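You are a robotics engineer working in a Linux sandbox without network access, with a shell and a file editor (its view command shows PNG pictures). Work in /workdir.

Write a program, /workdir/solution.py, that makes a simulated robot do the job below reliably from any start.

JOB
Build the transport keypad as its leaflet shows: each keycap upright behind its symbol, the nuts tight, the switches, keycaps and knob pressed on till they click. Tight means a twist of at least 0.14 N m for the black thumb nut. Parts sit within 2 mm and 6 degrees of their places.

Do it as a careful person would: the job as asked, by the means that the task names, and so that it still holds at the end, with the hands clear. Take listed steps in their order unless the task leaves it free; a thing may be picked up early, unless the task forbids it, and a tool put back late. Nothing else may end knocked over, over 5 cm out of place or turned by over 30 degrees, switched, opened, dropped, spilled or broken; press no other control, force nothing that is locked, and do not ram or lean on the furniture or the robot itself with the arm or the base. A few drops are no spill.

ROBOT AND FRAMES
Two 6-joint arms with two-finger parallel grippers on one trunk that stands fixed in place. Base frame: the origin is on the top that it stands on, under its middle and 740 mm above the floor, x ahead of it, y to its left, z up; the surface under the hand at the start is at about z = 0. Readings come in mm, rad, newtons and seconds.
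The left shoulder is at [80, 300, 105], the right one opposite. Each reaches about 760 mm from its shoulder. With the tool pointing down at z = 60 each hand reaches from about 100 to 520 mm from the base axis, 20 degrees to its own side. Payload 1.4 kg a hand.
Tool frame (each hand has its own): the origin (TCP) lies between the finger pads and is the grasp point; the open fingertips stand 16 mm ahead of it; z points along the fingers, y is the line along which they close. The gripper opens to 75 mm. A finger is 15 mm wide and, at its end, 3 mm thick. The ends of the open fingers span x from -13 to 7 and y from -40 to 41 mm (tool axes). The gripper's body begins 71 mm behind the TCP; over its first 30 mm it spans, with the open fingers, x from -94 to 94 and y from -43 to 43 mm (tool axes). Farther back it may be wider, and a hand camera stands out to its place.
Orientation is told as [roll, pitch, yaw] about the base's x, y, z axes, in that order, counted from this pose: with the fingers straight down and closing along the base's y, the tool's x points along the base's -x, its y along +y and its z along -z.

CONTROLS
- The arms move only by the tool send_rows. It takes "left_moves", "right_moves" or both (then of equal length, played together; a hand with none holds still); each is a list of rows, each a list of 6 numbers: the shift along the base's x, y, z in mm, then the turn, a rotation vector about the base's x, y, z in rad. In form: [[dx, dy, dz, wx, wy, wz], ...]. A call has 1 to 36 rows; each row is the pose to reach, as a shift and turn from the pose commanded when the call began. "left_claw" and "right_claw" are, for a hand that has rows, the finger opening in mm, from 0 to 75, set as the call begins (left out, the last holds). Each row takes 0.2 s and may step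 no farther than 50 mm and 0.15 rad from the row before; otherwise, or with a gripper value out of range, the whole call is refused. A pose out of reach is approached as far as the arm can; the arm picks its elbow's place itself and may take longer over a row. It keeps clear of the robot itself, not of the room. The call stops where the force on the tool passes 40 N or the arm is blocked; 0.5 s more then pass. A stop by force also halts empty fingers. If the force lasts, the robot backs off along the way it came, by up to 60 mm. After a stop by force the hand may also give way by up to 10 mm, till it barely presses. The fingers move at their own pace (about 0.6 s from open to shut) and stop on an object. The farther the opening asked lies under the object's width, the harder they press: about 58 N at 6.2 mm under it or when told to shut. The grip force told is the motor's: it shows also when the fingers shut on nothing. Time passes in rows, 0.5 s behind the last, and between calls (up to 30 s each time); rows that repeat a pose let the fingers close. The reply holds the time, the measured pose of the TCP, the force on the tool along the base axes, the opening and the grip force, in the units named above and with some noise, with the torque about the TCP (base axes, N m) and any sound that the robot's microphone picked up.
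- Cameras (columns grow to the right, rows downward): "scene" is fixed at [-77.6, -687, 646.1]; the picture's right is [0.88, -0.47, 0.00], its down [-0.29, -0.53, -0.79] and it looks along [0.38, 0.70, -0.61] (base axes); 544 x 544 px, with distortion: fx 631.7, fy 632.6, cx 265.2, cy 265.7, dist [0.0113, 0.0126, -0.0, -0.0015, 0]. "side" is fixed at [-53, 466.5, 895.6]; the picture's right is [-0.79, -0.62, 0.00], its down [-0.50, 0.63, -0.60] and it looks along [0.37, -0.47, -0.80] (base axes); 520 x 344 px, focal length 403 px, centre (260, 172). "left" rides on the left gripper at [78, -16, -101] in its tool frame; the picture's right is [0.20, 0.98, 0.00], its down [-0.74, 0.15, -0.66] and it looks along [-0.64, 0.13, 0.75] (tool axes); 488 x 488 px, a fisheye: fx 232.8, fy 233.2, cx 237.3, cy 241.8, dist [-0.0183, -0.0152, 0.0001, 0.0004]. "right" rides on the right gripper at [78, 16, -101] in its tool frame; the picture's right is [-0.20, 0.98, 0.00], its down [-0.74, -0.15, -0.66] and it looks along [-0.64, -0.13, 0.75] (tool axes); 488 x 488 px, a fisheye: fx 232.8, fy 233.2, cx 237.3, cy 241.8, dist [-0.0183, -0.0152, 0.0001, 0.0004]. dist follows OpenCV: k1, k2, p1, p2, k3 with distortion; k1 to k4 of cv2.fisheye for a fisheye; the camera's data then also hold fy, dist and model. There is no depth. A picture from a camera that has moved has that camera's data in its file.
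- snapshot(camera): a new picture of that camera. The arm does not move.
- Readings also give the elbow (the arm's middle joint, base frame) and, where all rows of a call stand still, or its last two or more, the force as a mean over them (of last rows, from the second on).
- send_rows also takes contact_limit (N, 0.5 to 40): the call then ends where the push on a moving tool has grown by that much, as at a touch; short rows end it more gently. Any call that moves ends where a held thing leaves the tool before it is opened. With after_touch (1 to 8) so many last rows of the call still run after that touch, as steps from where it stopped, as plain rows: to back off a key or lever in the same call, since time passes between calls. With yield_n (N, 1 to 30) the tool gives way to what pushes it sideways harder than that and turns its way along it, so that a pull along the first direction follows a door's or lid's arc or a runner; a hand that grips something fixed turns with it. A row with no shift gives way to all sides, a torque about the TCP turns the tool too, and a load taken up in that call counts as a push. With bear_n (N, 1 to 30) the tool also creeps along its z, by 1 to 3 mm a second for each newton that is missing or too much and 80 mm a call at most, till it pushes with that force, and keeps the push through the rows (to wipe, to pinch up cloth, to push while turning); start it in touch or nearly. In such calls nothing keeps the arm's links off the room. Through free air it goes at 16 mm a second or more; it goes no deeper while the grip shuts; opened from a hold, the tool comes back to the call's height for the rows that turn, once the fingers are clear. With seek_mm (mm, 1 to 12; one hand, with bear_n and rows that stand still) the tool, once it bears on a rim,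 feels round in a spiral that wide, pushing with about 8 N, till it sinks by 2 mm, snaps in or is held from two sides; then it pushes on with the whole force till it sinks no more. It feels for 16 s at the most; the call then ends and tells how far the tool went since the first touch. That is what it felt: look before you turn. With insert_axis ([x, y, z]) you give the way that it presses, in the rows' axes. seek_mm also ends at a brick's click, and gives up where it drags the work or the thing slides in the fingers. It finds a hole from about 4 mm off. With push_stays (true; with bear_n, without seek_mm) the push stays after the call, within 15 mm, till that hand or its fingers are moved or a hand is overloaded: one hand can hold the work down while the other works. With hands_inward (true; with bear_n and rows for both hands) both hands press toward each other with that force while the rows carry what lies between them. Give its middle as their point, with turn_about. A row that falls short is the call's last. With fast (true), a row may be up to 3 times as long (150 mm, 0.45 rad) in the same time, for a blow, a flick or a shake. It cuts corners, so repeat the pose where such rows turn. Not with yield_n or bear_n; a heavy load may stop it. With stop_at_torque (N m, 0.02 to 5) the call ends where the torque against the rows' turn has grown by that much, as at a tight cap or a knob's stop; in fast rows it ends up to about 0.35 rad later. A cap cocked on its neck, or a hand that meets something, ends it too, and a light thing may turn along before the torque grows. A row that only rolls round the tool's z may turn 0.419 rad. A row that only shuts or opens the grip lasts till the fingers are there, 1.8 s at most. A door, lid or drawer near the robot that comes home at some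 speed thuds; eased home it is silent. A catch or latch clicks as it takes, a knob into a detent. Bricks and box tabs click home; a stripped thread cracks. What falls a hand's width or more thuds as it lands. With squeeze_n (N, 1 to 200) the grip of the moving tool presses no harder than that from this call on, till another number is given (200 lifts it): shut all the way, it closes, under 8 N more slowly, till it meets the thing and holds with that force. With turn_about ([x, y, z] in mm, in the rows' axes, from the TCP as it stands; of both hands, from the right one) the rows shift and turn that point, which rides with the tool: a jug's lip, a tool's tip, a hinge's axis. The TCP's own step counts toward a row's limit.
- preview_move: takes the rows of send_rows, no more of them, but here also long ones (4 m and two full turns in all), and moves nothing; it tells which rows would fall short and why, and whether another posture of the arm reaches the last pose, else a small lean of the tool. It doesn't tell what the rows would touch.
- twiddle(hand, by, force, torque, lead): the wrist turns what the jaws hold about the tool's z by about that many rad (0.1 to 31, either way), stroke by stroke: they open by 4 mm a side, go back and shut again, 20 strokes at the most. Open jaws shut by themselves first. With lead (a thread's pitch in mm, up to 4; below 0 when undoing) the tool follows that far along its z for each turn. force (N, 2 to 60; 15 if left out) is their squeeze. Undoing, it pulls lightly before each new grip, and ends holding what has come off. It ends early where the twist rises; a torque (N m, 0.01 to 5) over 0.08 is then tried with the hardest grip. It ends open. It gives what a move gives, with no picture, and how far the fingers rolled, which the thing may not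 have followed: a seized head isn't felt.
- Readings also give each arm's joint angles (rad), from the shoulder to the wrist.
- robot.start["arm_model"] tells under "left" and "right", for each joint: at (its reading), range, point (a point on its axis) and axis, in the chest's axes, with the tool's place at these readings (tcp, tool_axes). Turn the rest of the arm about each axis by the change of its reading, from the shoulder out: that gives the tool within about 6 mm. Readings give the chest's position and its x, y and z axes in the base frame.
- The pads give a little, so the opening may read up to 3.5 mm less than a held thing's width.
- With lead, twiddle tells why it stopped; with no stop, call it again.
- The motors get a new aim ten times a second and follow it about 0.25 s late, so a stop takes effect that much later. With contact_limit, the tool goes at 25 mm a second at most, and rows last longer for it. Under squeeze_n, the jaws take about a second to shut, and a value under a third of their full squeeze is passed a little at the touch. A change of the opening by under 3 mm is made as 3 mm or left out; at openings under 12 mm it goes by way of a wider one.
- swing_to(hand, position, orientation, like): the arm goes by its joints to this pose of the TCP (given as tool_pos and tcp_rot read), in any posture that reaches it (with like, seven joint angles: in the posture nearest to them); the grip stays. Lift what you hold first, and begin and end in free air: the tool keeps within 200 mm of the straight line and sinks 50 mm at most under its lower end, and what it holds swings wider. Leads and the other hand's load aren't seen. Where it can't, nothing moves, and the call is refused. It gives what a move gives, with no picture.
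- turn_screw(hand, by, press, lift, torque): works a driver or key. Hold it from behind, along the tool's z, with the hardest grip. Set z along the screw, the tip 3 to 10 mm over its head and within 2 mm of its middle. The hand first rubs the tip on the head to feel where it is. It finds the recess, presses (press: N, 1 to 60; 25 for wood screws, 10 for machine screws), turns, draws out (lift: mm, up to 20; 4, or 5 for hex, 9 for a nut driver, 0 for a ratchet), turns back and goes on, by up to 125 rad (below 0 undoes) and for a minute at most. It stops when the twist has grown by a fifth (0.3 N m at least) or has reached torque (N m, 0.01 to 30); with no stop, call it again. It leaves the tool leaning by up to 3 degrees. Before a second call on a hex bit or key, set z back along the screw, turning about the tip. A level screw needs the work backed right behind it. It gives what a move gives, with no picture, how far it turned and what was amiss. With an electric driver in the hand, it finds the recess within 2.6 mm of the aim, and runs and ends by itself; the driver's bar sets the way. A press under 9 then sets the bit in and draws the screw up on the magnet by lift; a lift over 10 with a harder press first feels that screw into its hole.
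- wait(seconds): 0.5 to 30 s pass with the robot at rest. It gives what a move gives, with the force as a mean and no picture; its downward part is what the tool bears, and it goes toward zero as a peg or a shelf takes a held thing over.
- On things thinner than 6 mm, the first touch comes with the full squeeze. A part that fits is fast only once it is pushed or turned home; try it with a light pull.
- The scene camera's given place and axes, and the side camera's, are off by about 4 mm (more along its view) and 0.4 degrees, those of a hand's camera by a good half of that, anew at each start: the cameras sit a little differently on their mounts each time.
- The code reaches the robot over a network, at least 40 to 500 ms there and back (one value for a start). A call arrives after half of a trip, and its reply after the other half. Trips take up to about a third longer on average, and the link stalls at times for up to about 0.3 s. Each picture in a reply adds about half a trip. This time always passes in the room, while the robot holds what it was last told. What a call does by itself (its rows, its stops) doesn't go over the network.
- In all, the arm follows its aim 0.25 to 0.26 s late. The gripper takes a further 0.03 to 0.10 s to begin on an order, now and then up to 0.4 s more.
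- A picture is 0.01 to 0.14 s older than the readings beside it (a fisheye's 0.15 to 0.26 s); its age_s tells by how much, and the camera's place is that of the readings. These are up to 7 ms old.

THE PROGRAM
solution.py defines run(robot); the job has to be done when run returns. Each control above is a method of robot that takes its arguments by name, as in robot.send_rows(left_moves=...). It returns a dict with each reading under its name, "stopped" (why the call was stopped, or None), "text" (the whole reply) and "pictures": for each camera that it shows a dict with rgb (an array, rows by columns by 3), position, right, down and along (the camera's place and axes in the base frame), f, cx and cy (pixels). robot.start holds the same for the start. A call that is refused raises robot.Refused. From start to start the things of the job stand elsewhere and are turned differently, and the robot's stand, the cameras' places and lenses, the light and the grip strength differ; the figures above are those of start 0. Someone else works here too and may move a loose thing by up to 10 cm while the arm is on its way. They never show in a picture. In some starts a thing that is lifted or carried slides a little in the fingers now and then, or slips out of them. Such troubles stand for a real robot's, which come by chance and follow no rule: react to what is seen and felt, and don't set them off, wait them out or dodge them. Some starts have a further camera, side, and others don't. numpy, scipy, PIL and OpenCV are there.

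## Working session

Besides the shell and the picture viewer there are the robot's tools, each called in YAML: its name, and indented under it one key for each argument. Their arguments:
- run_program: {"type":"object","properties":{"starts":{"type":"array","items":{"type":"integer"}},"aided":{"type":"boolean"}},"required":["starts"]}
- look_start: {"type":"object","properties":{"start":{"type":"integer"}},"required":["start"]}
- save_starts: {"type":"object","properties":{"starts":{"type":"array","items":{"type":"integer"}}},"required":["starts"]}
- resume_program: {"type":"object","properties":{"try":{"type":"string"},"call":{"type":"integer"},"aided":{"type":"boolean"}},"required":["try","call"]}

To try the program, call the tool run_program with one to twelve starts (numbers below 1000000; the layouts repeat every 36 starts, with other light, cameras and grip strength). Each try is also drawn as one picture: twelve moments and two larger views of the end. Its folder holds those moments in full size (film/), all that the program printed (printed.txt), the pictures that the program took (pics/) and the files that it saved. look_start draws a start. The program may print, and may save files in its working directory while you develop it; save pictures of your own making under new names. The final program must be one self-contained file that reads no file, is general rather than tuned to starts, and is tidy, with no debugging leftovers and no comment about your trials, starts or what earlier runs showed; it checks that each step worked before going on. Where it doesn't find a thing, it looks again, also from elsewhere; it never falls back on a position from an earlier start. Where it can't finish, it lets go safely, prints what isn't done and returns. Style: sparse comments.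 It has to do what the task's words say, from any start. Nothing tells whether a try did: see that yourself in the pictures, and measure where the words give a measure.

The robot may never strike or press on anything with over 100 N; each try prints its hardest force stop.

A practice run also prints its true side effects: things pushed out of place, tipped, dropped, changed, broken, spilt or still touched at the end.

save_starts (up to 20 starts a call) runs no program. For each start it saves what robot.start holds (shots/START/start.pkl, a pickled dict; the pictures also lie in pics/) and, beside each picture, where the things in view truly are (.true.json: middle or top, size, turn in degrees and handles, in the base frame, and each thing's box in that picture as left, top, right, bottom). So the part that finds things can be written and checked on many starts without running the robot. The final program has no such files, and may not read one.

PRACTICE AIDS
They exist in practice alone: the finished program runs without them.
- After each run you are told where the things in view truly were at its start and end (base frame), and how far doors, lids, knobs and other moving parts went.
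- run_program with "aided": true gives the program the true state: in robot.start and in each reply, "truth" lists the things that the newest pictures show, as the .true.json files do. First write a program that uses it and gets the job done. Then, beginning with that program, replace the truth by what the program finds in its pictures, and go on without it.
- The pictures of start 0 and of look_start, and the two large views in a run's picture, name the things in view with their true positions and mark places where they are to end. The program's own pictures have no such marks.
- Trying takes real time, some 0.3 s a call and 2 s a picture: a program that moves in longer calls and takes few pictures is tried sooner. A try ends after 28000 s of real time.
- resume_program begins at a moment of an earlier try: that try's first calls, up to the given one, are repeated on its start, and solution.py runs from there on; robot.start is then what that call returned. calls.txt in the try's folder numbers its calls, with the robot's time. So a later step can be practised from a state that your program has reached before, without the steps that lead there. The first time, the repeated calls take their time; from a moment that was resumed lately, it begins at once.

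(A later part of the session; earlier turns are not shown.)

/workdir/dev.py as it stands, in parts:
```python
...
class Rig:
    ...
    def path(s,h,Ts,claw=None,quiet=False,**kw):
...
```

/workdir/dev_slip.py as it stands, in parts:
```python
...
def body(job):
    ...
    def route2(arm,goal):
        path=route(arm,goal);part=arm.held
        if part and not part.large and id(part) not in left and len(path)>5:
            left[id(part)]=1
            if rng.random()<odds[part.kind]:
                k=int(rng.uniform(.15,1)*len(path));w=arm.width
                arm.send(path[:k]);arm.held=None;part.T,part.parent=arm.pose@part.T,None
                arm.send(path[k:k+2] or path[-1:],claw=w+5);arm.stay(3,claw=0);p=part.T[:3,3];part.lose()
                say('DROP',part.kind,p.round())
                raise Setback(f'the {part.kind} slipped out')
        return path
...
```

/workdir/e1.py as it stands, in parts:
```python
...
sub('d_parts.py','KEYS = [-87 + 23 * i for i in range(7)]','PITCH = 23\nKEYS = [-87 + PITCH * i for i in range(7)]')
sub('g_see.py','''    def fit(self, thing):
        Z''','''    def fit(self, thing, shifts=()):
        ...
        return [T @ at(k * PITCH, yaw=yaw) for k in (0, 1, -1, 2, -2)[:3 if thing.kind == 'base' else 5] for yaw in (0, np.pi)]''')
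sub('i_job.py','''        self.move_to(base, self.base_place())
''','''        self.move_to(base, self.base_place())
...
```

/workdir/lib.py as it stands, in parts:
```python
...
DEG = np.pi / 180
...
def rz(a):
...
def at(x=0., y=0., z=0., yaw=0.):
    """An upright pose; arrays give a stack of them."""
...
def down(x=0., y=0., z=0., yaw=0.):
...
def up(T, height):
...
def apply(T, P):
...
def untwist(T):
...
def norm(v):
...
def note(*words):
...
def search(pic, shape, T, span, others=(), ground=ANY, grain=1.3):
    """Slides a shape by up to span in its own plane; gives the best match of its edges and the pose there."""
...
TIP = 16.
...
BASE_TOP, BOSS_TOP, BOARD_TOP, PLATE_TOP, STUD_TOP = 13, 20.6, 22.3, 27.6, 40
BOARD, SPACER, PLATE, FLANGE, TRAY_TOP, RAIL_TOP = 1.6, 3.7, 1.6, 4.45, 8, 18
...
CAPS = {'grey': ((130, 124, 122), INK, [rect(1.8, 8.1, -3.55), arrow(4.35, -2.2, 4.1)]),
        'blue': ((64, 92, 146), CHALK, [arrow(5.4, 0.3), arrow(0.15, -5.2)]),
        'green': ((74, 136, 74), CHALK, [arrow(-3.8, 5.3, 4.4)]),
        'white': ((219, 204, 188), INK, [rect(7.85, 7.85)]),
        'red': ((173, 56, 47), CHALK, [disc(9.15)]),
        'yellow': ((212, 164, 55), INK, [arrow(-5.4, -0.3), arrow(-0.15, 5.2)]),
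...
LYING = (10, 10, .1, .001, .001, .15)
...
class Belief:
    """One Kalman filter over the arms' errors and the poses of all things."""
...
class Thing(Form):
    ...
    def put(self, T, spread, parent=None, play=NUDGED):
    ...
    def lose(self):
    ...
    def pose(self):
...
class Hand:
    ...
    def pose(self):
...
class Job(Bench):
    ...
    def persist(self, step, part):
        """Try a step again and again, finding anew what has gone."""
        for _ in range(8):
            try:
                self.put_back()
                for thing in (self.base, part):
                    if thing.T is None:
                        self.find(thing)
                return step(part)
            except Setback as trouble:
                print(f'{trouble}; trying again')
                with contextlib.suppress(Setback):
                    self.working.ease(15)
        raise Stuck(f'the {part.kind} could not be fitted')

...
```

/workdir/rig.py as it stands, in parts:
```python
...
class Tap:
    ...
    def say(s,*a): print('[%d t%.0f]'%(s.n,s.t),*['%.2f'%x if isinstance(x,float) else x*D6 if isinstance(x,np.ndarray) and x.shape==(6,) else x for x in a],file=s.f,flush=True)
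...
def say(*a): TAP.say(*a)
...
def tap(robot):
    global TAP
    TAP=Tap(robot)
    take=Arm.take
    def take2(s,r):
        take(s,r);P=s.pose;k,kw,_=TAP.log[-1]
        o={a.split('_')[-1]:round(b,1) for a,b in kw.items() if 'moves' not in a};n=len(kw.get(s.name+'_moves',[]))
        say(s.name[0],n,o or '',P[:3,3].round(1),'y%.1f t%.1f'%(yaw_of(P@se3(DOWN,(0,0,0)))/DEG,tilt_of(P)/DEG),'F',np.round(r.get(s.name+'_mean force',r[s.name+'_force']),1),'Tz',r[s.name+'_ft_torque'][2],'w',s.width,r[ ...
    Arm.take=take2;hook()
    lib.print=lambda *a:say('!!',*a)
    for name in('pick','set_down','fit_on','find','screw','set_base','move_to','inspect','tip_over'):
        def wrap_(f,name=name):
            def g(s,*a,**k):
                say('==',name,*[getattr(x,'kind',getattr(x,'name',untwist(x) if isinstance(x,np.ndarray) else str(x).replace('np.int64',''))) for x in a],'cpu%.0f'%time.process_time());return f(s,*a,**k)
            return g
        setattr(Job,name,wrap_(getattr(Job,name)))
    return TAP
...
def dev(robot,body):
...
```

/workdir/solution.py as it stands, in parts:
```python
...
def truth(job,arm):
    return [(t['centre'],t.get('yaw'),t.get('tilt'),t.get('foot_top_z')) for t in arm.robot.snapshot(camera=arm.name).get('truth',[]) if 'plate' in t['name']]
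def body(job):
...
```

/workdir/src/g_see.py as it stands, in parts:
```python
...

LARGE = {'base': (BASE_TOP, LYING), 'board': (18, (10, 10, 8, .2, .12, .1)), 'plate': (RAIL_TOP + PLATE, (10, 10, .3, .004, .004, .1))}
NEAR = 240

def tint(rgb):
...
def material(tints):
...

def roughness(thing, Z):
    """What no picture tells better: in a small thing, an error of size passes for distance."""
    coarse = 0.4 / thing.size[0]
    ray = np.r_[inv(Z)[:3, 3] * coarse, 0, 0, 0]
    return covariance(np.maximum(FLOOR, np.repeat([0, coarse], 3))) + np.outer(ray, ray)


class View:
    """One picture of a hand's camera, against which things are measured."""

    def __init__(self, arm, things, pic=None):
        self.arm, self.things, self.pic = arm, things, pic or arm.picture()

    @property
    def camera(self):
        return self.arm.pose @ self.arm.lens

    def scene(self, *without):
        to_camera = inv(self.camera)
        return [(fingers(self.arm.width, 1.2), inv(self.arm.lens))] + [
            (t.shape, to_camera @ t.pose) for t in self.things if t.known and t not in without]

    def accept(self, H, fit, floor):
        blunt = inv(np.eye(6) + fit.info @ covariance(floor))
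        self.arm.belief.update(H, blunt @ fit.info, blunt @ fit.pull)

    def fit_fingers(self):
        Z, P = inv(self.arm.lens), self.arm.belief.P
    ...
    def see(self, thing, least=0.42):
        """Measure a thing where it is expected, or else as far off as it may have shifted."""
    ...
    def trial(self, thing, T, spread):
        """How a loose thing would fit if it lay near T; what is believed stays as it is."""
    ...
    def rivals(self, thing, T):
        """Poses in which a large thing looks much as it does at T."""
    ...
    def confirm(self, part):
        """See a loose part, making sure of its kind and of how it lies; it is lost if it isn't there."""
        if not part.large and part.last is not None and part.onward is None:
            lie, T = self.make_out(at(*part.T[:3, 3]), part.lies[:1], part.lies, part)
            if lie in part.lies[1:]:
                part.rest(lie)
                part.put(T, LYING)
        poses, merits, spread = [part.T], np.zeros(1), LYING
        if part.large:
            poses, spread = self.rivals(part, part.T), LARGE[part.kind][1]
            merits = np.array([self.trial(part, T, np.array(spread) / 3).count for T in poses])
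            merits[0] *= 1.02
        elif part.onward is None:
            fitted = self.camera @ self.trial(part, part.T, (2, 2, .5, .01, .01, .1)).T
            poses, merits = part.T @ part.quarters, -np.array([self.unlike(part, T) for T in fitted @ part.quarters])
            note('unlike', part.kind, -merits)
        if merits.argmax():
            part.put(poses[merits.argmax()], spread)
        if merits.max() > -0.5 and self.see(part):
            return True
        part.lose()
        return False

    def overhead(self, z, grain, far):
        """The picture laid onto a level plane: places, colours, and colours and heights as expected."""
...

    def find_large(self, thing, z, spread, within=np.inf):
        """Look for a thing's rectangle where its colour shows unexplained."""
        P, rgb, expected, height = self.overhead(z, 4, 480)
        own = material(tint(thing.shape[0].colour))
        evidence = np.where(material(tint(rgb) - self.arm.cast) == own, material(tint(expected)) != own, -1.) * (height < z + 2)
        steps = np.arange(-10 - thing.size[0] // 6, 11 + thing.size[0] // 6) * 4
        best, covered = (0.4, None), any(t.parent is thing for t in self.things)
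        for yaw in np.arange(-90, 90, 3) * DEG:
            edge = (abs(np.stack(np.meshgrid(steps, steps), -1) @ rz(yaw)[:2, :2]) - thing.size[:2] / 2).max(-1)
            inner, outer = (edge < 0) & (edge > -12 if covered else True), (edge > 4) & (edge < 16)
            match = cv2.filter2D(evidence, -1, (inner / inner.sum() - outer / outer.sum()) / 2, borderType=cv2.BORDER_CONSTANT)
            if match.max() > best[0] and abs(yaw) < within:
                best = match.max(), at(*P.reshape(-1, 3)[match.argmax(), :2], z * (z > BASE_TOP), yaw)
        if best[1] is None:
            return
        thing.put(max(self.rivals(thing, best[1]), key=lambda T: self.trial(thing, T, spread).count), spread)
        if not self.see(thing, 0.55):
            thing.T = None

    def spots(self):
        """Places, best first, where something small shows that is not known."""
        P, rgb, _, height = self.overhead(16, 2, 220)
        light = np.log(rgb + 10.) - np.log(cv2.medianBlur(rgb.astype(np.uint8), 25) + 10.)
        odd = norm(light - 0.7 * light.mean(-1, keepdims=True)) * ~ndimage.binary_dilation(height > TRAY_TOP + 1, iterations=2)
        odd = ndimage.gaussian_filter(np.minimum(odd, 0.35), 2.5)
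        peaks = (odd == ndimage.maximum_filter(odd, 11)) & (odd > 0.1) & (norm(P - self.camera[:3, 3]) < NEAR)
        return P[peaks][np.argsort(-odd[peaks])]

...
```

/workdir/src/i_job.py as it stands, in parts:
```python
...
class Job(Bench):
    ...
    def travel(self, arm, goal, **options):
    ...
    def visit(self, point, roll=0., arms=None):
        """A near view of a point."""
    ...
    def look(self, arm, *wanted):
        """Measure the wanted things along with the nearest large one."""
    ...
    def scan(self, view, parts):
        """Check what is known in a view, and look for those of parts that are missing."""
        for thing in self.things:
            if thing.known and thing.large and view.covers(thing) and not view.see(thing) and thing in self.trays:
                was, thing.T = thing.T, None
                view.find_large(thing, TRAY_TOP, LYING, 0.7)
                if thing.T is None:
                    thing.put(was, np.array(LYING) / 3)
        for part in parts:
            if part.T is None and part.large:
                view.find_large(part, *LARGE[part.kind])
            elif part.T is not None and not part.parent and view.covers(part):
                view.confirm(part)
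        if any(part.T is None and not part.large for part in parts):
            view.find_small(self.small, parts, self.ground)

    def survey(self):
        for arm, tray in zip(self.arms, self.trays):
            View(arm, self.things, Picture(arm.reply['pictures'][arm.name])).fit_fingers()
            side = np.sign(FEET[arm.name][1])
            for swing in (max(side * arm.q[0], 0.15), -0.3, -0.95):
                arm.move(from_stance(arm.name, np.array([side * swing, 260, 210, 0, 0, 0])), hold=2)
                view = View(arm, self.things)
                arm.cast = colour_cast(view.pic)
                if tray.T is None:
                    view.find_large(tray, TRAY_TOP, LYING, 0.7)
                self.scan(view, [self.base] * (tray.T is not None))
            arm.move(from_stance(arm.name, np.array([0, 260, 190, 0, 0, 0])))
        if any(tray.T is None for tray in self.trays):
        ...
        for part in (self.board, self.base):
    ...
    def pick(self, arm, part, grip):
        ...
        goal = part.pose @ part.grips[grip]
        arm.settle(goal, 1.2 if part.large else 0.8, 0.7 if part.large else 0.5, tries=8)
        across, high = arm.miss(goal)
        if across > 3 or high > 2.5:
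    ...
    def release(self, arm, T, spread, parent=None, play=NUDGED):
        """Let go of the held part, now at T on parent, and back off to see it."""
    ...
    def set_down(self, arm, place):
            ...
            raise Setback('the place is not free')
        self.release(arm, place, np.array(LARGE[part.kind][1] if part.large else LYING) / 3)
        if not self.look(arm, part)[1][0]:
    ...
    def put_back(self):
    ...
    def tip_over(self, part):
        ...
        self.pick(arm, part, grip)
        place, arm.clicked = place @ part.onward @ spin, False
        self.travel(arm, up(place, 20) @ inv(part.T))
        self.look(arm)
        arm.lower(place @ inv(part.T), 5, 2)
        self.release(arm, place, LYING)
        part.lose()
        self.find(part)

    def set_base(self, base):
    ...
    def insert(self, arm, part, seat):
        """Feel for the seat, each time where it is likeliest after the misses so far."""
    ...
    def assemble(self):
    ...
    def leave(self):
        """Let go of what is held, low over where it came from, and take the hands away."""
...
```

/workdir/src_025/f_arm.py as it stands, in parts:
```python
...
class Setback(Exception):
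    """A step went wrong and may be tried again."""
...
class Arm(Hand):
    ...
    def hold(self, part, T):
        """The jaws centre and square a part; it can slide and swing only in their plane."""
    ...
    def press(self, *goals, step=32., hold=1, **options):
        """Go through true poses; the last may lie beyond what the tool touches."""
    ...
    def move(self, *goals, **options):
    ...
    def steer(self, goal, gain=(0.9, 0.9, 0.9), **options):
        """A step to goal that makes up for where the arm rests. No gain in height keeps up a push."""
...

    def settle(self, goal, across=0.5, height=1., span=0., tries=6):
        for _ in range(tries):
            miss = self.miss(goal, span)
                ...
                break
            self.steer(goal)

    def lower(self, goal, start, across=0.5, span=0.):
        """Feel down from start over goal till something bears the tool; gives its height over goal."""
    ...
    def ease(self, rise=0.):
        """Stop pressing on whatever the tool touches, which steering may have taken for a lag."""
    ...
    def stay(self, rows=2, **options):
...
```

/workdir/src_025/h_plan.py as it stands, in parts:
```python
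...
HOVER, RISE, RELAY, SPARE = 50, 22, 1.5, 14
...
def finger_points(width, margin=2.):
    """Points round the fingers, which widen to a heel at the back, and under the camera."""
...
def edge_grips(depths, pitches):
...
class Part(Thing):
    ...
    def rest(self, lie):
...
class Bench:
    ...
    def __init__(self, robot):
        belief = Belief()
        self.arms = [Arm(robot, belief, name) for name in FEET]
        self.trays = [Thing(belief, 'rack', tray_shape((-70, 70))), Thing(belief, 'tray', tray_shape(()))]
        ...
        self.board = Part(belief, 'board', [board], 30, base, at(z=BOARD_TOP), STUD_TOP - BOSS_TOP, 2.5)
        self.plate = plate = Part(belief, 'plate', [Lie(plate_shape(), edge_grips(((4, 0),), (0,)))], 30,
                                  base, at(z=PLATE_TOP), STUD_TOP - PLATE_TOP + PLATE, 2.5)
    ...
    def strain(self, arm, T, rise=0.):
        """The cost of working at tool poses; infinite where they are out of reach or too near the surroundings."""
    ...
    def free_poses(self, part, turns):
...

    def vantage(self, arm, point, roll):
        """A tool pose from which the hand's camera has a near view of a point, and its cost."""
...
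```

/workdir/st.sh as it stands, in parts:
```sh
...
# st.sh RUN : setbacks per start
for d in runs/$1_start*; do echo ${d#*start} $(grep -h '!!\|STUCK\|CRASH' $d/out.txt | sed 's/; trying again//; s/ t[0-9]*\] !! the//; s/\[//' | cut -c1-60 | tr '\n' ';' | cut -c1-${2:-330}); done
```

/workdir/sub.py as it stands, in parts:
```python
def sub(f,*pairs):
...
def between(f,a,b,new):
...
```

```bash
cd /workdir && python3 - <<'EOF'
import re,glob,numpy as np,collections
np.set_printoptions(precision=2,suppress=True,linewidth=200)
R=collections.defaultdict(list)
for f in glob.glob('runs/021_*/out.txt')+glob.glob('runs/025_*/out.txt'):
    L=open(f).read().split('\n');Z=[];n=0
    for l in L:
        m=re.match(r'\[\d+ t\d+\] [lr] (\d+) .*?\[([-\d. ]+)\] y',l)
        if m: Z.append((int(m[1]),float(m[2].split()[2])))
        m=re.search(r'# grip (\w+) (\S+) \[(.*?)\]',l)
        if m:
            k=m[1] if m[1] in('base','board','plate','nut','switch','knob') else 'cap'
            e=-float(m[3].split()[2]);d=Z[-1][1]-Z[-2][1];n=0
            while Z[-2-n][0]==1: n+=1
            R[k].append((e,d,e-d,n))
for k in('nut','switch','cap','knob'):
    r=np.array(R[k]);print(k,'after',r[:,0].mean().round(2),r[:,0].std().round(2),'creep',r[:,1].mean().round(2),r[:,1].std().round(2),'before',r[:,2].mean().round(2),r[:,2].std().round(2),np.bincount(r[:,3].astype(int)))
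    print('  ',[tuple(x) for x in r[abs(r[:,0])>1.9].round(1).tolist()])
EOF
```

```text
nut after -0.42 1.36 creep -0.38 1.28 before -0.04 0.51 [ 0 16  4  2  3  5  1  5 12]
   [(-2.1, -2.0, -0.1, 2.0), (-2.4, -2.3, -0.1, 1.0), (-2.9, -2.6, -0.3, 1.0), (-1.9, -2.1, 0.2, 2.0), (3.0, 1.6, 1.4, 8.0), (-2.1, -1.8, -0.3, 2.0), (3.2, 3.1, 0.1, 7.0), (-2.1, -1.8, -0.3, 1.0), (-2.0, -1.8, -0.2, 1.0)]
switch after -0.11 0.7 creep -0.1 0.64 before -0.01 0.36 [ 0 47 20  8 17 21 16  5 15]
   [(-2.0, -1.7, -0.3, 2.0), (2.6, 0.5, 2.1, 8.0)]
cap after -0.26 0.86 creep -0.16 0.76 before -0.1 0.36 [ 0 40 15  7 13 19 13 14 13]
   [(-2.1, -1.7, -0.4, 1.0), (2.6, 0.6, 2.0, 8.0), (2.1, 1.7, 0.4, 6.0), (-2.4, -1.9, -0.5, 2.0)]
knob after 0.1 0.84 creep 0.14 0.7 before -0.04 0.38 [0 5 0 1 1 4 1 1 4]
   []
```

```bash
cd /workdir && cat > e2.py <<'EOF'
from sub import *
sub('f_arm.py','''    def settle(self, goal, across=0.5, height=1., span=0., tries=6):
        for _ in range(tries):''','''    def settle(self, goal, across=0.5, height=1., span=0., **options):
        for _ in range(6):''','''                break
            self.steer(goal)
''','''                break
            self.steer(goal, **options)
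''')
sub('g_see.py','''LARGE = {'base': (BASE_TOP, LYING), 'board': (18, (10, 10, 8, .2, .12, .1)), 'plate': (RAIL_TOP + PLATE, (10, 10, .3, .004, .004, .1))}
''','''ASKEW = (10, 10, 8, .2, .12, .1)
LARGE = {'base': ([BASE_TOP], LYING), 'board': ([18], ASKEW), 'plate': ([RAIL_TOP + PLATE], (10, 10, .3, .004, .004, .1))}
DROPPED = {'base': ([BASE_TOP + 3], ASKEW), 'board': ([6, 18, 32], ASKEW), 'plate': ([4, 18, 32], ASKEW)}
''',
"poses, spread = self.rivals(part, part.T), LARGE[part.kind][1]","poses, spread = self.rivals(part, part.T), part.haunts[1]")
between('g_see.py','    def find_large','    def spots','''    def rectangle(self, thing, z, within):
        """The pose at height z in which a large thing's outline best encloses its colour where that is unexplained, or None."""
        P, rgb, expected, height = self.overhead(z, 4, 480)
        own, shows = material(tint(thing.shape[0].colour)), height < z + 2
        evidence = np.where(material(tint(rgb) - self.arm.cast) == own, material(tint(expected)) != own, -1.)
        if thing.kind == 'plate':
            light = np.nan_to_num(np.log((rgb.mean(-1) + 10) / (expected.mean(-1) + 10)))
            evidence += (evidence == 0) * np.sign(light - local_mean(light, shows, 15) - 0.06)
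        steps = np.arange(-10 - thing.size[0] // 6, 11 + thing.size[0] // 6) * 4
        best, covered = (0.4, None), any(t.parent is thing for t in self.things)
        for yaw in np.arange(-90, 90, 3) * DEG:
            edge = (abs(np.stack(np.meshgrid(steps, steps), -1) @ rz(yaw)[:2, :2]) - thing.size[:2] / 2).max(-1)
            inner, outer = (edge < 0) & (edge > -12 if covered else True), (edge > 4) & (edge < 16)
            match = cv2.filter2D(evidence * shows, -1, (inner / inner.sum() - outer / outer.sum()) / 2, borderType=cv2.BORDER_CONSTANT)
            if match.max() > best[0] and abs(yaw) < within:
                best = match.max(), at(*P.reshape(-1, 3)[match.argmax(), :2], z - thing.shape[0].A[:, 2].max(), yaw)
        return best[1]

    def find_large(self, thing, heights, spread, within=np.inf):
        guesses = [self.rectangle(thing, z, within) for z in heights]
        poses = [T for guess in guesses if guess is not None for T in self.rivals(thing, guess)]
        if poses:
            thing.put(max(poses, key=lambda T: self.trial(thing, T, spread).count), spread)
            if not self.see(thing, 0.55):
                thing.T = None

''')
sub('g_see.py','''def roughness(''','''def local_mean(image, mask, sigma):
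    """A picture blurred within a mask."""
    weight = np.broadcast_to(mask.T, image.T.shape).T * 1.
    return ndimage.gaussian_filter(image * weight, sigma) / (ndimage.gaussian_filter(weight, sigma) + 1e-9)


def roughness(''',
'''        soft = lambda rgb, sigma: ndimage.gaussian_filter(np.where(k[..., None], rgb, 0), (sigma, sigma, 0))[k] / \\
            ndimage.gaussian_filter(k * 1., sigma)[k, None]
''','''        soft = lambda rgb, sigma: local_mean(rgb, k, (sigma, sigma, 0))[k]
''')
sub('h_plan.py',"edge_grips(((4, 0),), (0,))","edge_grips(((4, 0), (1, 3)), (0,))",
'''    @property
    def hover(self):''','''    @property
    def haunts(self):
        """The heights at which a large part may lie, and how far off level."""
        return (LARGE if self.last is None else DROPPED)[self.kind]

    @property
    def hover(self):''',
'''    def vantage(''','''    def snatch(self, part, centre):
        """Cost, arm, tool pose and opening for taking a small part from above, however it lies at centre."""
        opening = part.lies[0].size[0] + 18
        yaw, aside, rise = (a.ravel() for a in np.meshgrid(np.arange(0, 360, 15) * DEG, np.arange(-4, 5, 2), np.arange(-6, 7, 1.5)))
        T = down(*centre[:2], centre[2] + rise + TIP, yaw) @ at(aside)
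        gap = self.gap(apply(T, np.vstack([finger_points(w) for w in np.linspace(10, opening, 4)])), part)
        cost = (aside / 5) ** 2 + (rise / 5 + 0.6) ** 2 + np.where(gap > 0, np.exp(-abs(gap)), np.inf) + 0.2 * np.cos(2 * yaw + self.dice.uniform(0, 6))
        costs = np.array([cost + self.strain(arm, T, RISE) for arm in self.arms])
        side, k = np.unravel_index(costs.argmin(), costs.shape)
        return costs.min(), self.arms[side], T[k], opening

    def vantage(''',
'''        belief = Belief()
''','''        belief, self.dice = Belief(), np.random.default_rng(0)
''')
sub('i_job.py',"view.find_large(thing, TRAY_TOP, LYING, 0.7)","view.find_large(thing, [TRAY_TOP], LYING, 0.7)",
"view.find_large(tray, TRAY_TOP, LYING, 0.7)","view.find_large(tray, [TRAY_TOP], LYING, 0.7)",
"view.find_large(part, *LARGE[part.kind])","view.find_large(part, *part.haunts)",
"np.array(LARGE[part.kind][1] if part.large else LYING) / 3","np.array(part.haunts[1] if part.large else LYING) / 3",
'''        arm.settle(goal, 1.2 if part.large else 0.8, 0.7 if part.large else 0.5, tries=8)
''','''        if part is self.plate and part.grips[grip][2, 3] > TIP - PLATE:
            arm.lower(goal, 4, 1)
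            arm.ease(-1.5)
        else:
            arm.settle(goal, 1.2 if part.large else 0.8, 0.7 if part.large else 0.5)
            arm.stay(1)
            arm.settle(goal, 1.4, 0.9, hold=2)
''',
'''        place, arm.clicked = place @ part.onward @ spin, False
        self.travel(arm, up(place, 20) @ inv(part.T))
        self.look(arm)
        arm.lower(place @ inv(part.T), 5, 2)
        self.release(arm, place, LYING)
        part.lose()
        self.find(part)
''','''        self.let_fall(arm, place @ part.onward @ spin)

    def let_fall(self, arm, place):
        """Lower the held part till it touches, let it come to rest as it will and look for it."""
        part, arm.clicked = arm.held, False
        self.travel(arm, up(place, 20) @ inv(part.T))
        self.look(arm)
        arm.lower(place @ inv(part.T), 5, 2)
        self.release(arm, place, LYING)
        part.lose()
        self.find(part)

    def salvage(self, part, centre):
        """Take a small part that lies askew or hemmed in to a free place."""
        cost, arm, goal, opening = self.snatch(part, centre)
        part.rest(part.lies[0])
        part.put(at(*centre - (0, 0, 9)), LYING)
        part.lose()
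        if np.isinf(cost):
            raise Setback(f'the fingers have no room at the {part.kind}')
        self.travel(arm, up(goal, RISE), claw=opening)
        self.look(arm)
        arm.move(up(goal, 8), step=10, hold=2)
        arm.settle(goal, 1.5, 1, hold=1)
        arm.ease()
        arm.stay(6, claw=0, squeeze_n=20)
        note('snatch', part.kind, arm.width, untwist(inv(goal) @ arm.pose))
        if not 5 < arm.width < opening - 5:
            arm.stay(3, claw=opening)
            raise Setback(f'the {part.kind} was not caught')
        arm.hold(part, inv(goal) @ at(*part.last))
        arm.grasp = 9
        arm.move(up(arm.pose, RISE), step=10)
        places = self.free_poses(part, 1)
        part.origin = places[np.argmin(self.strain(arm, places @ inv(part.T), RISE) + norm(places[:, :3, 3] - centre) / 500)]
        self.let_fall(arm, part.origin)
''')
EOF
python3 e2.py && python3 build.py && cat > dev_salv.py <<'EOF'
import sys; sys.path.insert(0,'/workdir')
from rig import *
import rig
Tap.limit=4500
def true_centre(job,part,near):
    T=[t for t in job.working.robot.snapshot(camera=job.working.name).get('truth',[]) if part.kind in t['name'].split() and t['size'][0]<40]
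    for p in job.small:
        if p.known and p.kind==part.kind and T: T.remove(min(T,key=lambda t:norm(np.array(t['centre'][:2])-p.pose[:2,3]-shift(job)[:2])))
    if not T: return None,None
    t=min(T,key=lambda t:norm(np.array(t['centre'][:2])-near[:2]))
    return np.r_[t['centre'][:2],np.mean(t['foot_top_z'])]-shift(job),t
SH=[np.zeros(3)]
def shift(job): return SH[0]
def body(job):
    rng=np.random.default_rng(int(abs(job.arms[0].read[0,3])*100));left={}
    odds={'nut':.8,'switch':.5,'knob':.9,**{k:.7 for k in CAPS}}
    aim=job.aim_up
    def aim2(arm,part,seat):
        goal=aim(arm,part,seat)
        if not part.large and id(part) not in left:
            left[id(part)]=1
            if rng.random()<odds[part.kind]:
                d=rng.normal(size=2)*rng.choice([3,9,16])
                arm.move(at(*d)@arm.pose);w=arm.width;arm.held=None;part.T,part.parent=arm.pose@part.T,None
                arm.press(at(*rng.normal(size=2)*4)@arm.pose,claw=w+5);arm.stay(3,claw=0);part.lose();part.fresh=1
                say('DROP',part.kind,d.round());raise Setback(f'the {part.kind} slipped out')
        return goal
    job.aim_up=aim2
    find=job.find
    def find2(part):
        if part.large or not getattr(part,'fresh',0): return find(part)
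        ns=[]
        for roll in (0,1,-1):
            view=job.visit((*part.last[:2],12),roll);job.scan(view,[]);ns.append(view.n);view.rec['all']=[(t.kind,inv(view.camera)@t.pose) for t in job.things if t.known];view.rec['C']=view.camera
        tr=job.working.robot.snapshot(camera=job.working.name).get('truth',[])
        b=[t for t in tr if 'base' in t['name']]
        if b: SH[0]=np.r_[np.array(b[0]['centre'][:2])-job.base.T[:2,3],0]
        c,t=true_centre(job,part,part.last)
        view.rec['case']=dict(kind=part.kind,ns=ns,centre=c,truth=t,last=part.last)
        say('CASE',part.kind,ns,c is not None and apply(inv(job.base.T),c).round(),t and (t.get('tilt'),t['foot_top_z']))
        if c is None: part.fresh=0;return find(part)
        def find3(p): p.fresh=0;return find(p)
        job.find=find3
        try: job.salvage(part,c+rng.normal(size=3)*(1,1,1.5))
        finally: job.find=find2
    job.find=find2
    persist=job.persist
    def persist2(step,part):
        try: persist(step,part)
        except Stuck as e:
            if part.large or 'time' in str(e): raise
            say('STUCK',e);part.done=True;part.skip=1
            with contextlib.suppress(Setback): job.put_back()
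    job.persist=persist2
    try:
        job.survey();job.persist(job.set_base,job.base);job.assemble()
    except (Stuck,Setback) as e: say('STUCK',e);print('STUCK',e)
    else: say('BUILT');print('BUILT')
    job.leave()
def run(robot): dev(robot,body)
EOF
cp dev_salv.py solution.py; python3 rp.py 25 377 384; sed -i "s/'inspect','tip_over')/'inspect','tip_over','salvage')/; s/untwist(x) if isinstance(x,np.ndarray) else/(untwist(x) if x.ndim>1 else x) if isinstance(x,np.ndarray) else/" rig.py
```

```text
377 17 shift L[-8.  2.] R[-0.  4.] [] 33s
384 24 shift L[-3. -2.] R[-2. -3.] [] 26s
```

run_program:
  starts: [19,22,29]
  aided: true

```text
start 19: the program ran to its end; ended at 2383 s after 1417 calls; force stops 0; side effects: none; picture: runs/027_start19/film.png
truly, at the start (base frame, mm): keypad base middle [309.0, 23.0, 20.0], turned 175.0 degrees; circuit board middle [390.0, 424.0, 28.0], turned 137.0 degrees; switch plate middle [331.0, 349.0, 19.0], turned -89.0 degrees; black thumb nut middle [370.0, -172.0, 15.0], turned 175.0 degrees; black thumb nut middle [375.0, -221.0, 15.0], turned -162.0 degrees; key switch middle [241.0, 430.0, 16.0], turned -89.0 degrees; key switch middle [245.0, 384.0, 16.0], turned -138.0 degrees; key switch middle [244.0, 319.0, 16.0], turned -89.0 degrees; key switch middle [245.0, 263.0, 16.0], turned -89.0 degrees; key switch middle [182.0, 401.0, 16.0], turned -89.0 degrees; key switch middle [183.0, 345.0, 16.0], turned -89.0 degrees; key switch middle [176.0, 270.0, 16.0], turned -76.0 degrees; grey keycap middle [198.0, -178.0, 13.0], turned 143.0 degrees; blue keycap middle [270.0, -226.0, 13.0], turned -95.0 degrees; green keycap middle [193.0, -304.0, 13.0], turned -95.0 degrees; white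 keycap middle [255.0, -323.0, 13.0], turned -15.0 degrees
truly, at the end (base frame, mm): keypad base middle [253.0, 28.0, 20.0], turned 149.0 degrees; circuit board middle [254.0, 27.0, 30.0], turned 149.0 degrees; switch plate middle [254.0, 27.0, 27.0], turned 149.0 degrees; black thumb nut middle [168.0, 61.0, 35.0], turned 123.0 degrees; black thumb nut middle [352.0, -32.0, 35.0], turned -24.0 degrees; key switch middle [329.0, -18.0, 31.0], turned 149.0 degrees; key switch middle [309.0, -6.0, 31.0], turned -121.0 degrees; key switch middle [289.0, 6.0, 31.0], turned 149.0 degrees; key switch middle [269.0, 18.0, 31.0], turned 59.0 degrees; key switch middle [210.0, 54.0, 31.0], turned 148.0 degrees; key switch middle [230.0, 42.0, 31.0], turned 148.0 degrees; key switch middle [250.0, 30.0, 31.0], turned -32.0 degrees; grey keycap middle [329.0, -18.0, 41.0], turned 149.0 degrees; blue keycap middle [309.0, -6.0, 41.0], turned 149.0 degrees; green keycap middle [289.0, 6.0, 41.0], turned 149.0 degrees; white keycap middle [269.0, 18.0, 41.0], turned 59.0 degrees
BUILT

start 22: the program ran to its end; ended at 4503 s after 4504 calls; force stops 1, the hardest at 40 N; side effects: none; picture: runs/027_start22/film.png
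truly, at the start (base frame, mm): keypad base middle [346.0, 87.0, 20.0], turned -139.0 degrees; circuit board middle [355.0, 500.0, 28.0], turned 96.0 degrees; switch plate middle [378.0, 366.0, 19.0], turned -89.0 degrees; black thumb nut middle [405.0, -125.0, 15.0], turned 174.0 degrees; black thumb nut middle [398.0, -185.0, 15.0], turned 174.0 degrees; key switch middle [288.0, 447.0, 16.0], turned -89.0 degrees; key switch middle [289.0, 391.0, 16.0], turned -89.0 degrees; key switch middle [290.0, 335.0, 16.0], turned -89.0 degrees; key switch middle [292.0, 279.0, 16.0], turned -89.0 degrees; key switch middle [228.0, 418.0, 16.0], turned -89.0 degrees; key switch middle [243.0, 351.0, 16.0], turned 172.0 degrees; key switch middle [250.0, 297.0, 16.0], turned 61.0 degrees; grey keycap middle [237.0, -140.0, 13.0], turned -96.0 degrees; blue keycap middle [304.0, -176.0, 13.0], turned -96.0 degrees; green keycap middle [225.0, -252.0, 13.0], turned -96.0 degrees; white keycap middle [291.0, -287.0, 13.0], turned -96.0 degrees
truly, at the end (base frame, mm): keypad base middle [241.0, 34.0, 20.0], turned -20.0 degrees; circuit board middle [241.0, 34.0, 30.0], turned -20.0 degrees; switch plate middle [242.0, 34.0, 27.0], turned -20.0 degrees; black thumb nut middle [134.0, 74.0, 35.0], turned 64.0 degrees; black thumb nut middle [151.0, 45.0, 35.0], turned 143.0 degrees; key switch middle [289.0, 446.0, 16.0], turned -88.0 degrees; key switch middle [214.0, -91.0, 16.0], turned -58.0 degrees; key switch middle [280.0, 303.0, 16.0], turned -87.0 degrees; key switch middle [277.0, 121.0, 8.0], turned -24.0 degrees; key switch middle [339.0, 79.0, 8.0], turned -48.0 degrees; key switch middle [238.0, 347.0, 16.0], turned 174.0 degrees; key switch middle [250.0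, 297.0, 16.0], turned 61.0 degrees; grey keycap middle [237.0, -140.0, 13.0], turned -96.0 degrees; blue keycap middle [304.0, -176.0, 13.0], turned -96.0 degrees; green keycap middle [225.0, -252.0, 13.0], turned -96.0 degrees; white keycap middle [291.0, -287.0, 13.0], turned -96.0 degrees
STUCK dev time limit

start 29: the program ran to its end; ended at 3137 s after 1885 calls; force stops 0; side effects: none; picture: runs/027_start29/film.png
truly, at the start (base frame, mm): keypad base middle [260.0, 88.0, 20.0], turned 158.0 degrees; circuit board middle [484.0, 438.0, 24.0], turned -165.0 degrees; switch plate middle [373.0, 385.0, 19.0], turned -78.0 degrees; black thumb nut middle [421.0, -133.0, 15.0], turned 180.0 degrees; black thumb nut middle [411.0, -205.0, 15.0], turned 66.0 degrees; key switch middle [296.0, 477.0, 16.0], turned -157.0 degrees; key switch middle [283.0, 401.0, 16.0], turned -85.0 degrees; key switch middle [288.0, 346.0, 16.0], turned -85.0 degrees; key switch middle [293.0, 290.0, 16.0], turned -85.0 degrees; key switch middle [221.0, 424.0, 16.0], turned -85.0 degrees; key switch middle [226.0, 368.0, 16.0], turned -85.0 degrees; key switch middle [231.0, 312.0, 16.0], turned -85.0 degrees; grey keycap middle [256.0, -167.0, 13.0], turned -90.0 degrees; blue keycap middle [326.0, -195.0, 13.0], turned -90.0 degrees; green keycap middle [256.0, -279.0, 13.0], turned -90.0 degrees; white keycap middle [326.0, -307.0, 13.0], turned -90.0 degrees
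truly, at the end (base frame, mm): keypad base middle [233.0, 31.0, 20.0], turned 150.0 degrees; circuit board middle [233.0, 32.0, 30.0], turned 150.0 degrees; switch plate middle [234.0, 31.0, 27.0], turned 150.0 degrees; black thumb nut middle [332.0, -27.0, 35.0], turned 40.0 degrees; black thumb nut middle [133.0, 88.0, 35.0], turned 71.0 degrees; key switch middle [289.0, -1.0, 31.0], turned 150.0 degrees; key switch middle [357.0, 62.0, 7.0], turned 0.0 degrees; key switch middle [190.0, 56.0, 31.0], turned 150.0 degrees; key switch middle [269.0, 11.0, 31.0], turned -30.0 degrees; key switch middle [229.0, 34.0, 31.0], turned 60.0 degrees; key switch middle [249.0, 22.0, 31.0], turned 150.0 degrees; key switch middle [209.0, 45.0, 31.0], turned -30.0 degrees; grey keycap middle [259.0, -125.0, 13.0], turned 123.0 degrees; blue keycap middle [289.0, -1.0, 41.0], turned 150.0 degrees; green keycap middle [269.0, 11.0, 42.0], turned 150.0 degrees; white keycap middle [249.0, 22.0, 41.0], turned 150.0 degrees
BUILT
```

```bash
cd /workdir; for s in 19 29 22; do echo "=== $s"; grep -h 'DROP\|CASE\|# snatch\|!!\|STUCK\|CRASH\|== tip' runs/027_start$s/out.txt | sed 's/np.float64//g; s/; trying again//' | grep -v 'slipped out' | cut -c1-110 | head -75; done
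```

```text
=== 19
[142 t264] DROP nut [20. -4.]
[151 t277] CASE nut [145, 147, 149] [-156.   -9.    6.] (180, [0.0, 13.0])
[157 t290] # snatch nut 20.90 [-1.03  1.24 -0.68  0.   -0.16  0.33]
[172 t314] == tip_over nut cpu49
[195 t352] == tip_over nut cpu51
[369 t645] DROP nut [-22.  -4.]
[378 t660] CASE nut [372, 374, 376] [148.  11.   6.] (180, [0.0, 13.0])
[384 t677] # snatch nut 20.90 [-1.3   0.96  2.07 -0.18  0.09  0.04]
[473 t785] !! the nut does not go on
[528 t848] !! the nut is not on its seat
[572 t965] STUCK the nut is not to be found
[586 t991] DROP switch [-17.  16.]
[595 t1003] CASE switch [589, 591, 593] [  3. -10.  35.] (0, [28.0, 43.0])
[603 t1020] # snatch switch 14.80 [-1.09  0.99  0.09 -0.16 -0.21 -0.28]
[659 t1096] DROP switch [-5.  2.]
[668 t1110] CASE switch [662, 664, 666] [-39.  -3.  36.] (0, [28.0, 43.0])
[674 t1126] # snatch switch 14.80 [-0.69 -0.05  1.54  0.12 -0.33 -0.17]
[841 t1356] DROP switch [-6.  5.]
[850 t1368] CASE switch [844, 846, 848] [ 8. -4. 35.] (0, [28.0, 43.0])
[856 t1384] # snatch switch 14.80 [-1.65 -0.32 -1.42  0.06 -0.13  0.02]
[908 t1465] DROP red [1. 6.]
[917 t1478] CASE red [911, 913, 915] False None
[960 t1596] STUCK the red is not to be found
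[1035 t1706] DROP blue [-1. -2.]
[1044 t1719] CASE blue [1038, 1040, 1042] [-65.  -0.  42.] (0, [36.0, 47.0])
[1050 t1735] # snatch blue 17.30 [ 0.69 -0.63  1.24  0.04  0.03 -0.65]
[1102 t1814] DROP grey [10. -4.]
[1111 t1828] CASE grey [1105, 1107, 1109] [-93. -12.  38.] (33, [28.0, 47.0])
[1122 t1853] # snatch grey 23.00 [ 0.09  2.47 -0.47 -0.74  0.29  0.  ]
[1178 t1951] DROP green [15. -0.]
[1187 t1964] CASE green [1181, 1183, 1185] [ -65. -134.    9.] (101, [-1.0, 18.0])
[1198 t1987] # snatch green 9.70 [ 1.03 -1.42  0.84  0.3   0.11  0.32]
[1214 t2006] == tip_over green cpu214
[1325 t2171] DROP yellow [ -4. -14.]
[1334 t2186] CASE yellow [1328, 1330, 1332] False None
[1377 t2310] STUCK the yellow is not to be found
[1394 t2343] DROP knob [ 15. -11.]
[1403 t2356] CASE knob [1397, 1399, 1401] False None
[1409 t2367] == tip_over knob cpu274
[1409 t2367] !! no way to move the knob
[1410 t2369] == tip_over knob cpu275
[1410 t2369] !! no way to move the knob
[1411 t2370] == tip_over knob cpu275
[1411 t2370] !! no way to move the knob
[1412 t2372] == tip_over knob cpu275
[1412 t2372] !! no way to move the knob
[1413 t2374] == tip_over knob cpu275
[1413 t2374] !! no way to move the knob
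[1414 t2375] == tip_over knob cpu275
[1414 t2375] !! no way to move the knob
[1415 t2376] == tip_over knob cpu275
[1415 t2376] !! no way to move the knob
[1416 t2378] STUCK the knob could not be fitted
=== 29
[138 t275] DROP nut [2. 5.]
[147 t288] CASE nut [141, 143, 145] [-120.  -19.   40.] (90, [24.0, 55.0])
[154 t309] # snatch nut 22.10 [-1.56 -0.06  1.98  0.7  -0.18  0.48]
[168 t337] == tip_over nut cpu51
[342 t655] DROP nut [-1. -1.]
[351 t670] CASE nut [345, 347, 349] [112.  12.  39.] (90, [25.0, 52.0])
[358 t691] # snatch nut 21.30 [-0.36 -1.56  0.01  0.12 -0.16  0.29]
[372 t712] == tip_over nut cpu67
[592 t1086] DROP switch [ 1. -1.]
[601 t1100] CASE switch [595, 597, 599] [ 4.  0. 34.] (20, [24.0, 43.0])
[607 t1116] # snatch switch 15.90 [ 1.66 -1.58  1.63  0.44  0.17 -0.04]
[657 t1192] DROP switch [6. 5.]
[666 t1204] CASE switch [660, 662, 664] [24. -6. 36.] (0, [28.0, 43.0])
[672 t1220] # snatch switch 14.80 [ 1.58 -0.03  1.73 -0.29  0.25 -0.68]
[776 t1371] !! the switch is not held right
[791 t1401] DROP switch [-4. -1.]
[800 t1413] CASE switch [794, 796, 798] [-58.  -2.  36.] (1, [28.0, 43.0])
[807 t1436] # snatch switch 14.80 [-2.83  1.19 -0.15 -0.15  0.05 -0.31]
[866 t1530] DROP switch [-15.  13.]
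[875 t1542] CASE switch [869, 871, 873] [-117.  -83.    7.] (142, [-4.0, 18.0])
[881 t1555] # snatch switch 19.80 [-1.37  0.2  -0.02  0.01 -0.46 -0.31]
[937 t1699] STUCK the switch is not to be found
[940 t1709] !! the grey is not where it was
[959 t1747] DROP grey [1. 6.]
[968 t1761] CASE grey [962, 964, 966] [-87.  -4.  34.] (0, [28.0, 39.0])
[975 t1782] # snatch grey 15.60 [ 0.41  0.15  0.34 -0.29  0.65 -0.24]
[1050 t1885] !! the grey does not go on
[1128 t1982] !! the grey does not go on
[1202 t2074] !! the grey does not go on
[1272 t2163] !! the grey does not go on
[1344 t2253] !! the grey does not go on
[1418 t2347] !! the grey does not go on
[1419 t2348] STUCK the grey could not be fitted
[1483 t2454] DROP green [-6. 12.]
[1492 t2468] CASE green [1486, 1488, 1490] [-39. -18.  37.] (101, [27.0, 46.0])
[1499 t2491] # snatch green 9.90 [-0.59 -1.52  0.71 -0.08  0.18  0.1 ]
[1513 t2511] == tip_over green cpu194
[1535 t2544] == tip_over green cpu195
[1629 t2693] DROP yellow [-12. -23.]
[1638 t2709] CASE yellow [1632, 1634, 1636] False None
[1640 t2713] == tip_over yellow cpu203
[1661 t2748] == tip_over yellow cpu205
[1753 t2898] DROP blue [ 7. -0.]
[1762 t2912] CASE blue [1756, 1758, 1760] [-92.  -2.  33.] (180, [28.0, 39.0])
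[1768 t2930] # snatch blue 17.70 [ 0.53 -1.2   1.9  -0.18 -0.17 -0.36]
[1783 t2956] == tip_over blue cpu218
[1804 t2992] == tip_over blue cpu220
[1864 t3096] DROP knob [14. 11.]
[1873 t3112] CASE knob [1867, 1869, 1871] False None
[1877 t3119] == tip_over knob cpu228
[1877 t3119] !! no way to move the knob
[1878 t3122] == tip_over knob cpu228
[1878 t3122] !! no way to move the knob
[1879 t3124] == tip_over knob cpu228
[1879 t3124] !! no way to move the knob
[1880 t3125] == tip_over knob cpu228
[1880 t3125] !! no way to move the knob
[1881 t3127] == tip_over knob cpu229
[1881 t3127] !! no way to move the knob
[1882 t3129] == tip_over knob cpu229
[1882 t3129] !! no way to move the knob
[1883 t3131] == tip_over knob cpu229
[1883 t3131] !! no way to move the knob
[1884 t3133] STUCK the knob could not be fitted
=== 22
[142 t238] DROP nut [-14.  20.]
[151 t250] CASE nut [145, 147, 149] [-190.   16.    6.] (180, [0.0, 13.0])
[158 t266] # snatch nut 21.10 [ 0.38 -0.22 -0.18  0.2   0.01  0.59]
[200 t316] !! the nut is not on its seat
[243 t417] STUCK the nut is not to be found
[263 t448] DROP nut [-10.  19.]
[272 t460] CASE nut [266, 268, 270] [101.  14.  35.] (0, [28.0, 41.0])
[280 t479] # snatch nut 20.80 [-1.05  0.92  0.52 -0.04  0.03  0.22]
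[306 t510] !! the base is not where it was
[335 t543] !! the base is not where it was
[596 t868] !! the switch does not go on
[619 t894] !! the switch is not held right
[723 t990] !! the switch does not go on
[843 t1101] !! the switch does not go on
[856 t1116] !! no way to move the switch
[857 t1117] !! no way to move the switch
[858 t1118] !! no way to move the switch
[859 t1119] !! no way to move the switch
[860 t1120] STUCK the switch could not be fitted
[961 t1208] !! the switch does not go on
[1078 t1313] !! the switch does not go on
[1202 t1424] !! the switch does not go on
[1328 t1536] !! the switch does not go on
[1442 t1639] !! the switch does not go on
[1565 t1749] !! the switch does not go on
[1685 t1857] !! the switch does not go on
[1797 t1959] !! the switch does not go on
[1798 t1960] STUCK the switch could not be fitted
[1823 t1992] DROP switch [37. -1.]
[1832 t2004] CASE switch [1826, 1828, 1830] [-56. -10.  35.] (0, [28.0, 43.0])
[1839 t2017] # snatch switch 14.70 [ 0.29  1.35 -0.93 -0.24 -0.11 -0.18]
[1973 t2150] !! the switch does not go on
[2101 t2268] !! the switch does not go on
[2229 t2383] !! the switch does not go on
[2345 t2488] !! the switch does not go on
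[2463 t2594] !! the switch does not go on
[2589 t2706] !! the switch does not go on
[2707 t2812] !! the switch does not go on
[2708 t2813] STUCK the switch could not be fitted
[2738 t2851] DROP switch [-11.  -4.]
[2747 t2864] CASE switch [2741, 2743, 2745] [-32.   8.  35.] (0, [28.0, 43.0])
[2753 t2878] # snatch switch 15.00 [ 2.97  0.85  3.24  0.2   0.17 -1.07]
[2875 t2992] !! the switch does not go on
[2986 t3095] !! the switch does not go on
[3007 t3120] !! the switch is not held right
[3112 t3216] !! the switch does not go on
[3221 t3315] !! the switch does not go on
[3332 t3418] !! the switch does not go on
[3452 t3526] !! the switch does not go on
[3453 t3528] STUCK the switch could not be fitted
[3483 t3568] DROP switch [-5. -3.]
[3492 t3580] CASE switch [3486, 3488, 3490] [-59.   3.  36.] (0, [28.0, 43.0])
[3499 t3599] # snatch switch 19.20 [-0.55 -0.02  1.66 -0.22 -0.    0.27]
[3628 t3723] !! the switch does not go on
[3755 t3838] !! the switch does not go on
[3873 t3941] !! the switch does not go on
[3990 t4043] !! the switch does not go on
[4122 t4157] !! the switch does not go on
[4246 t4265] !! the switch does not go on
[4373 t4375] !! the switch does not go on
[4374 t4376] STUCK the switch could not be fitted
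[4489 t4484] !! the switch does not go on
[4503 t4500] STUCK dev time limit
```

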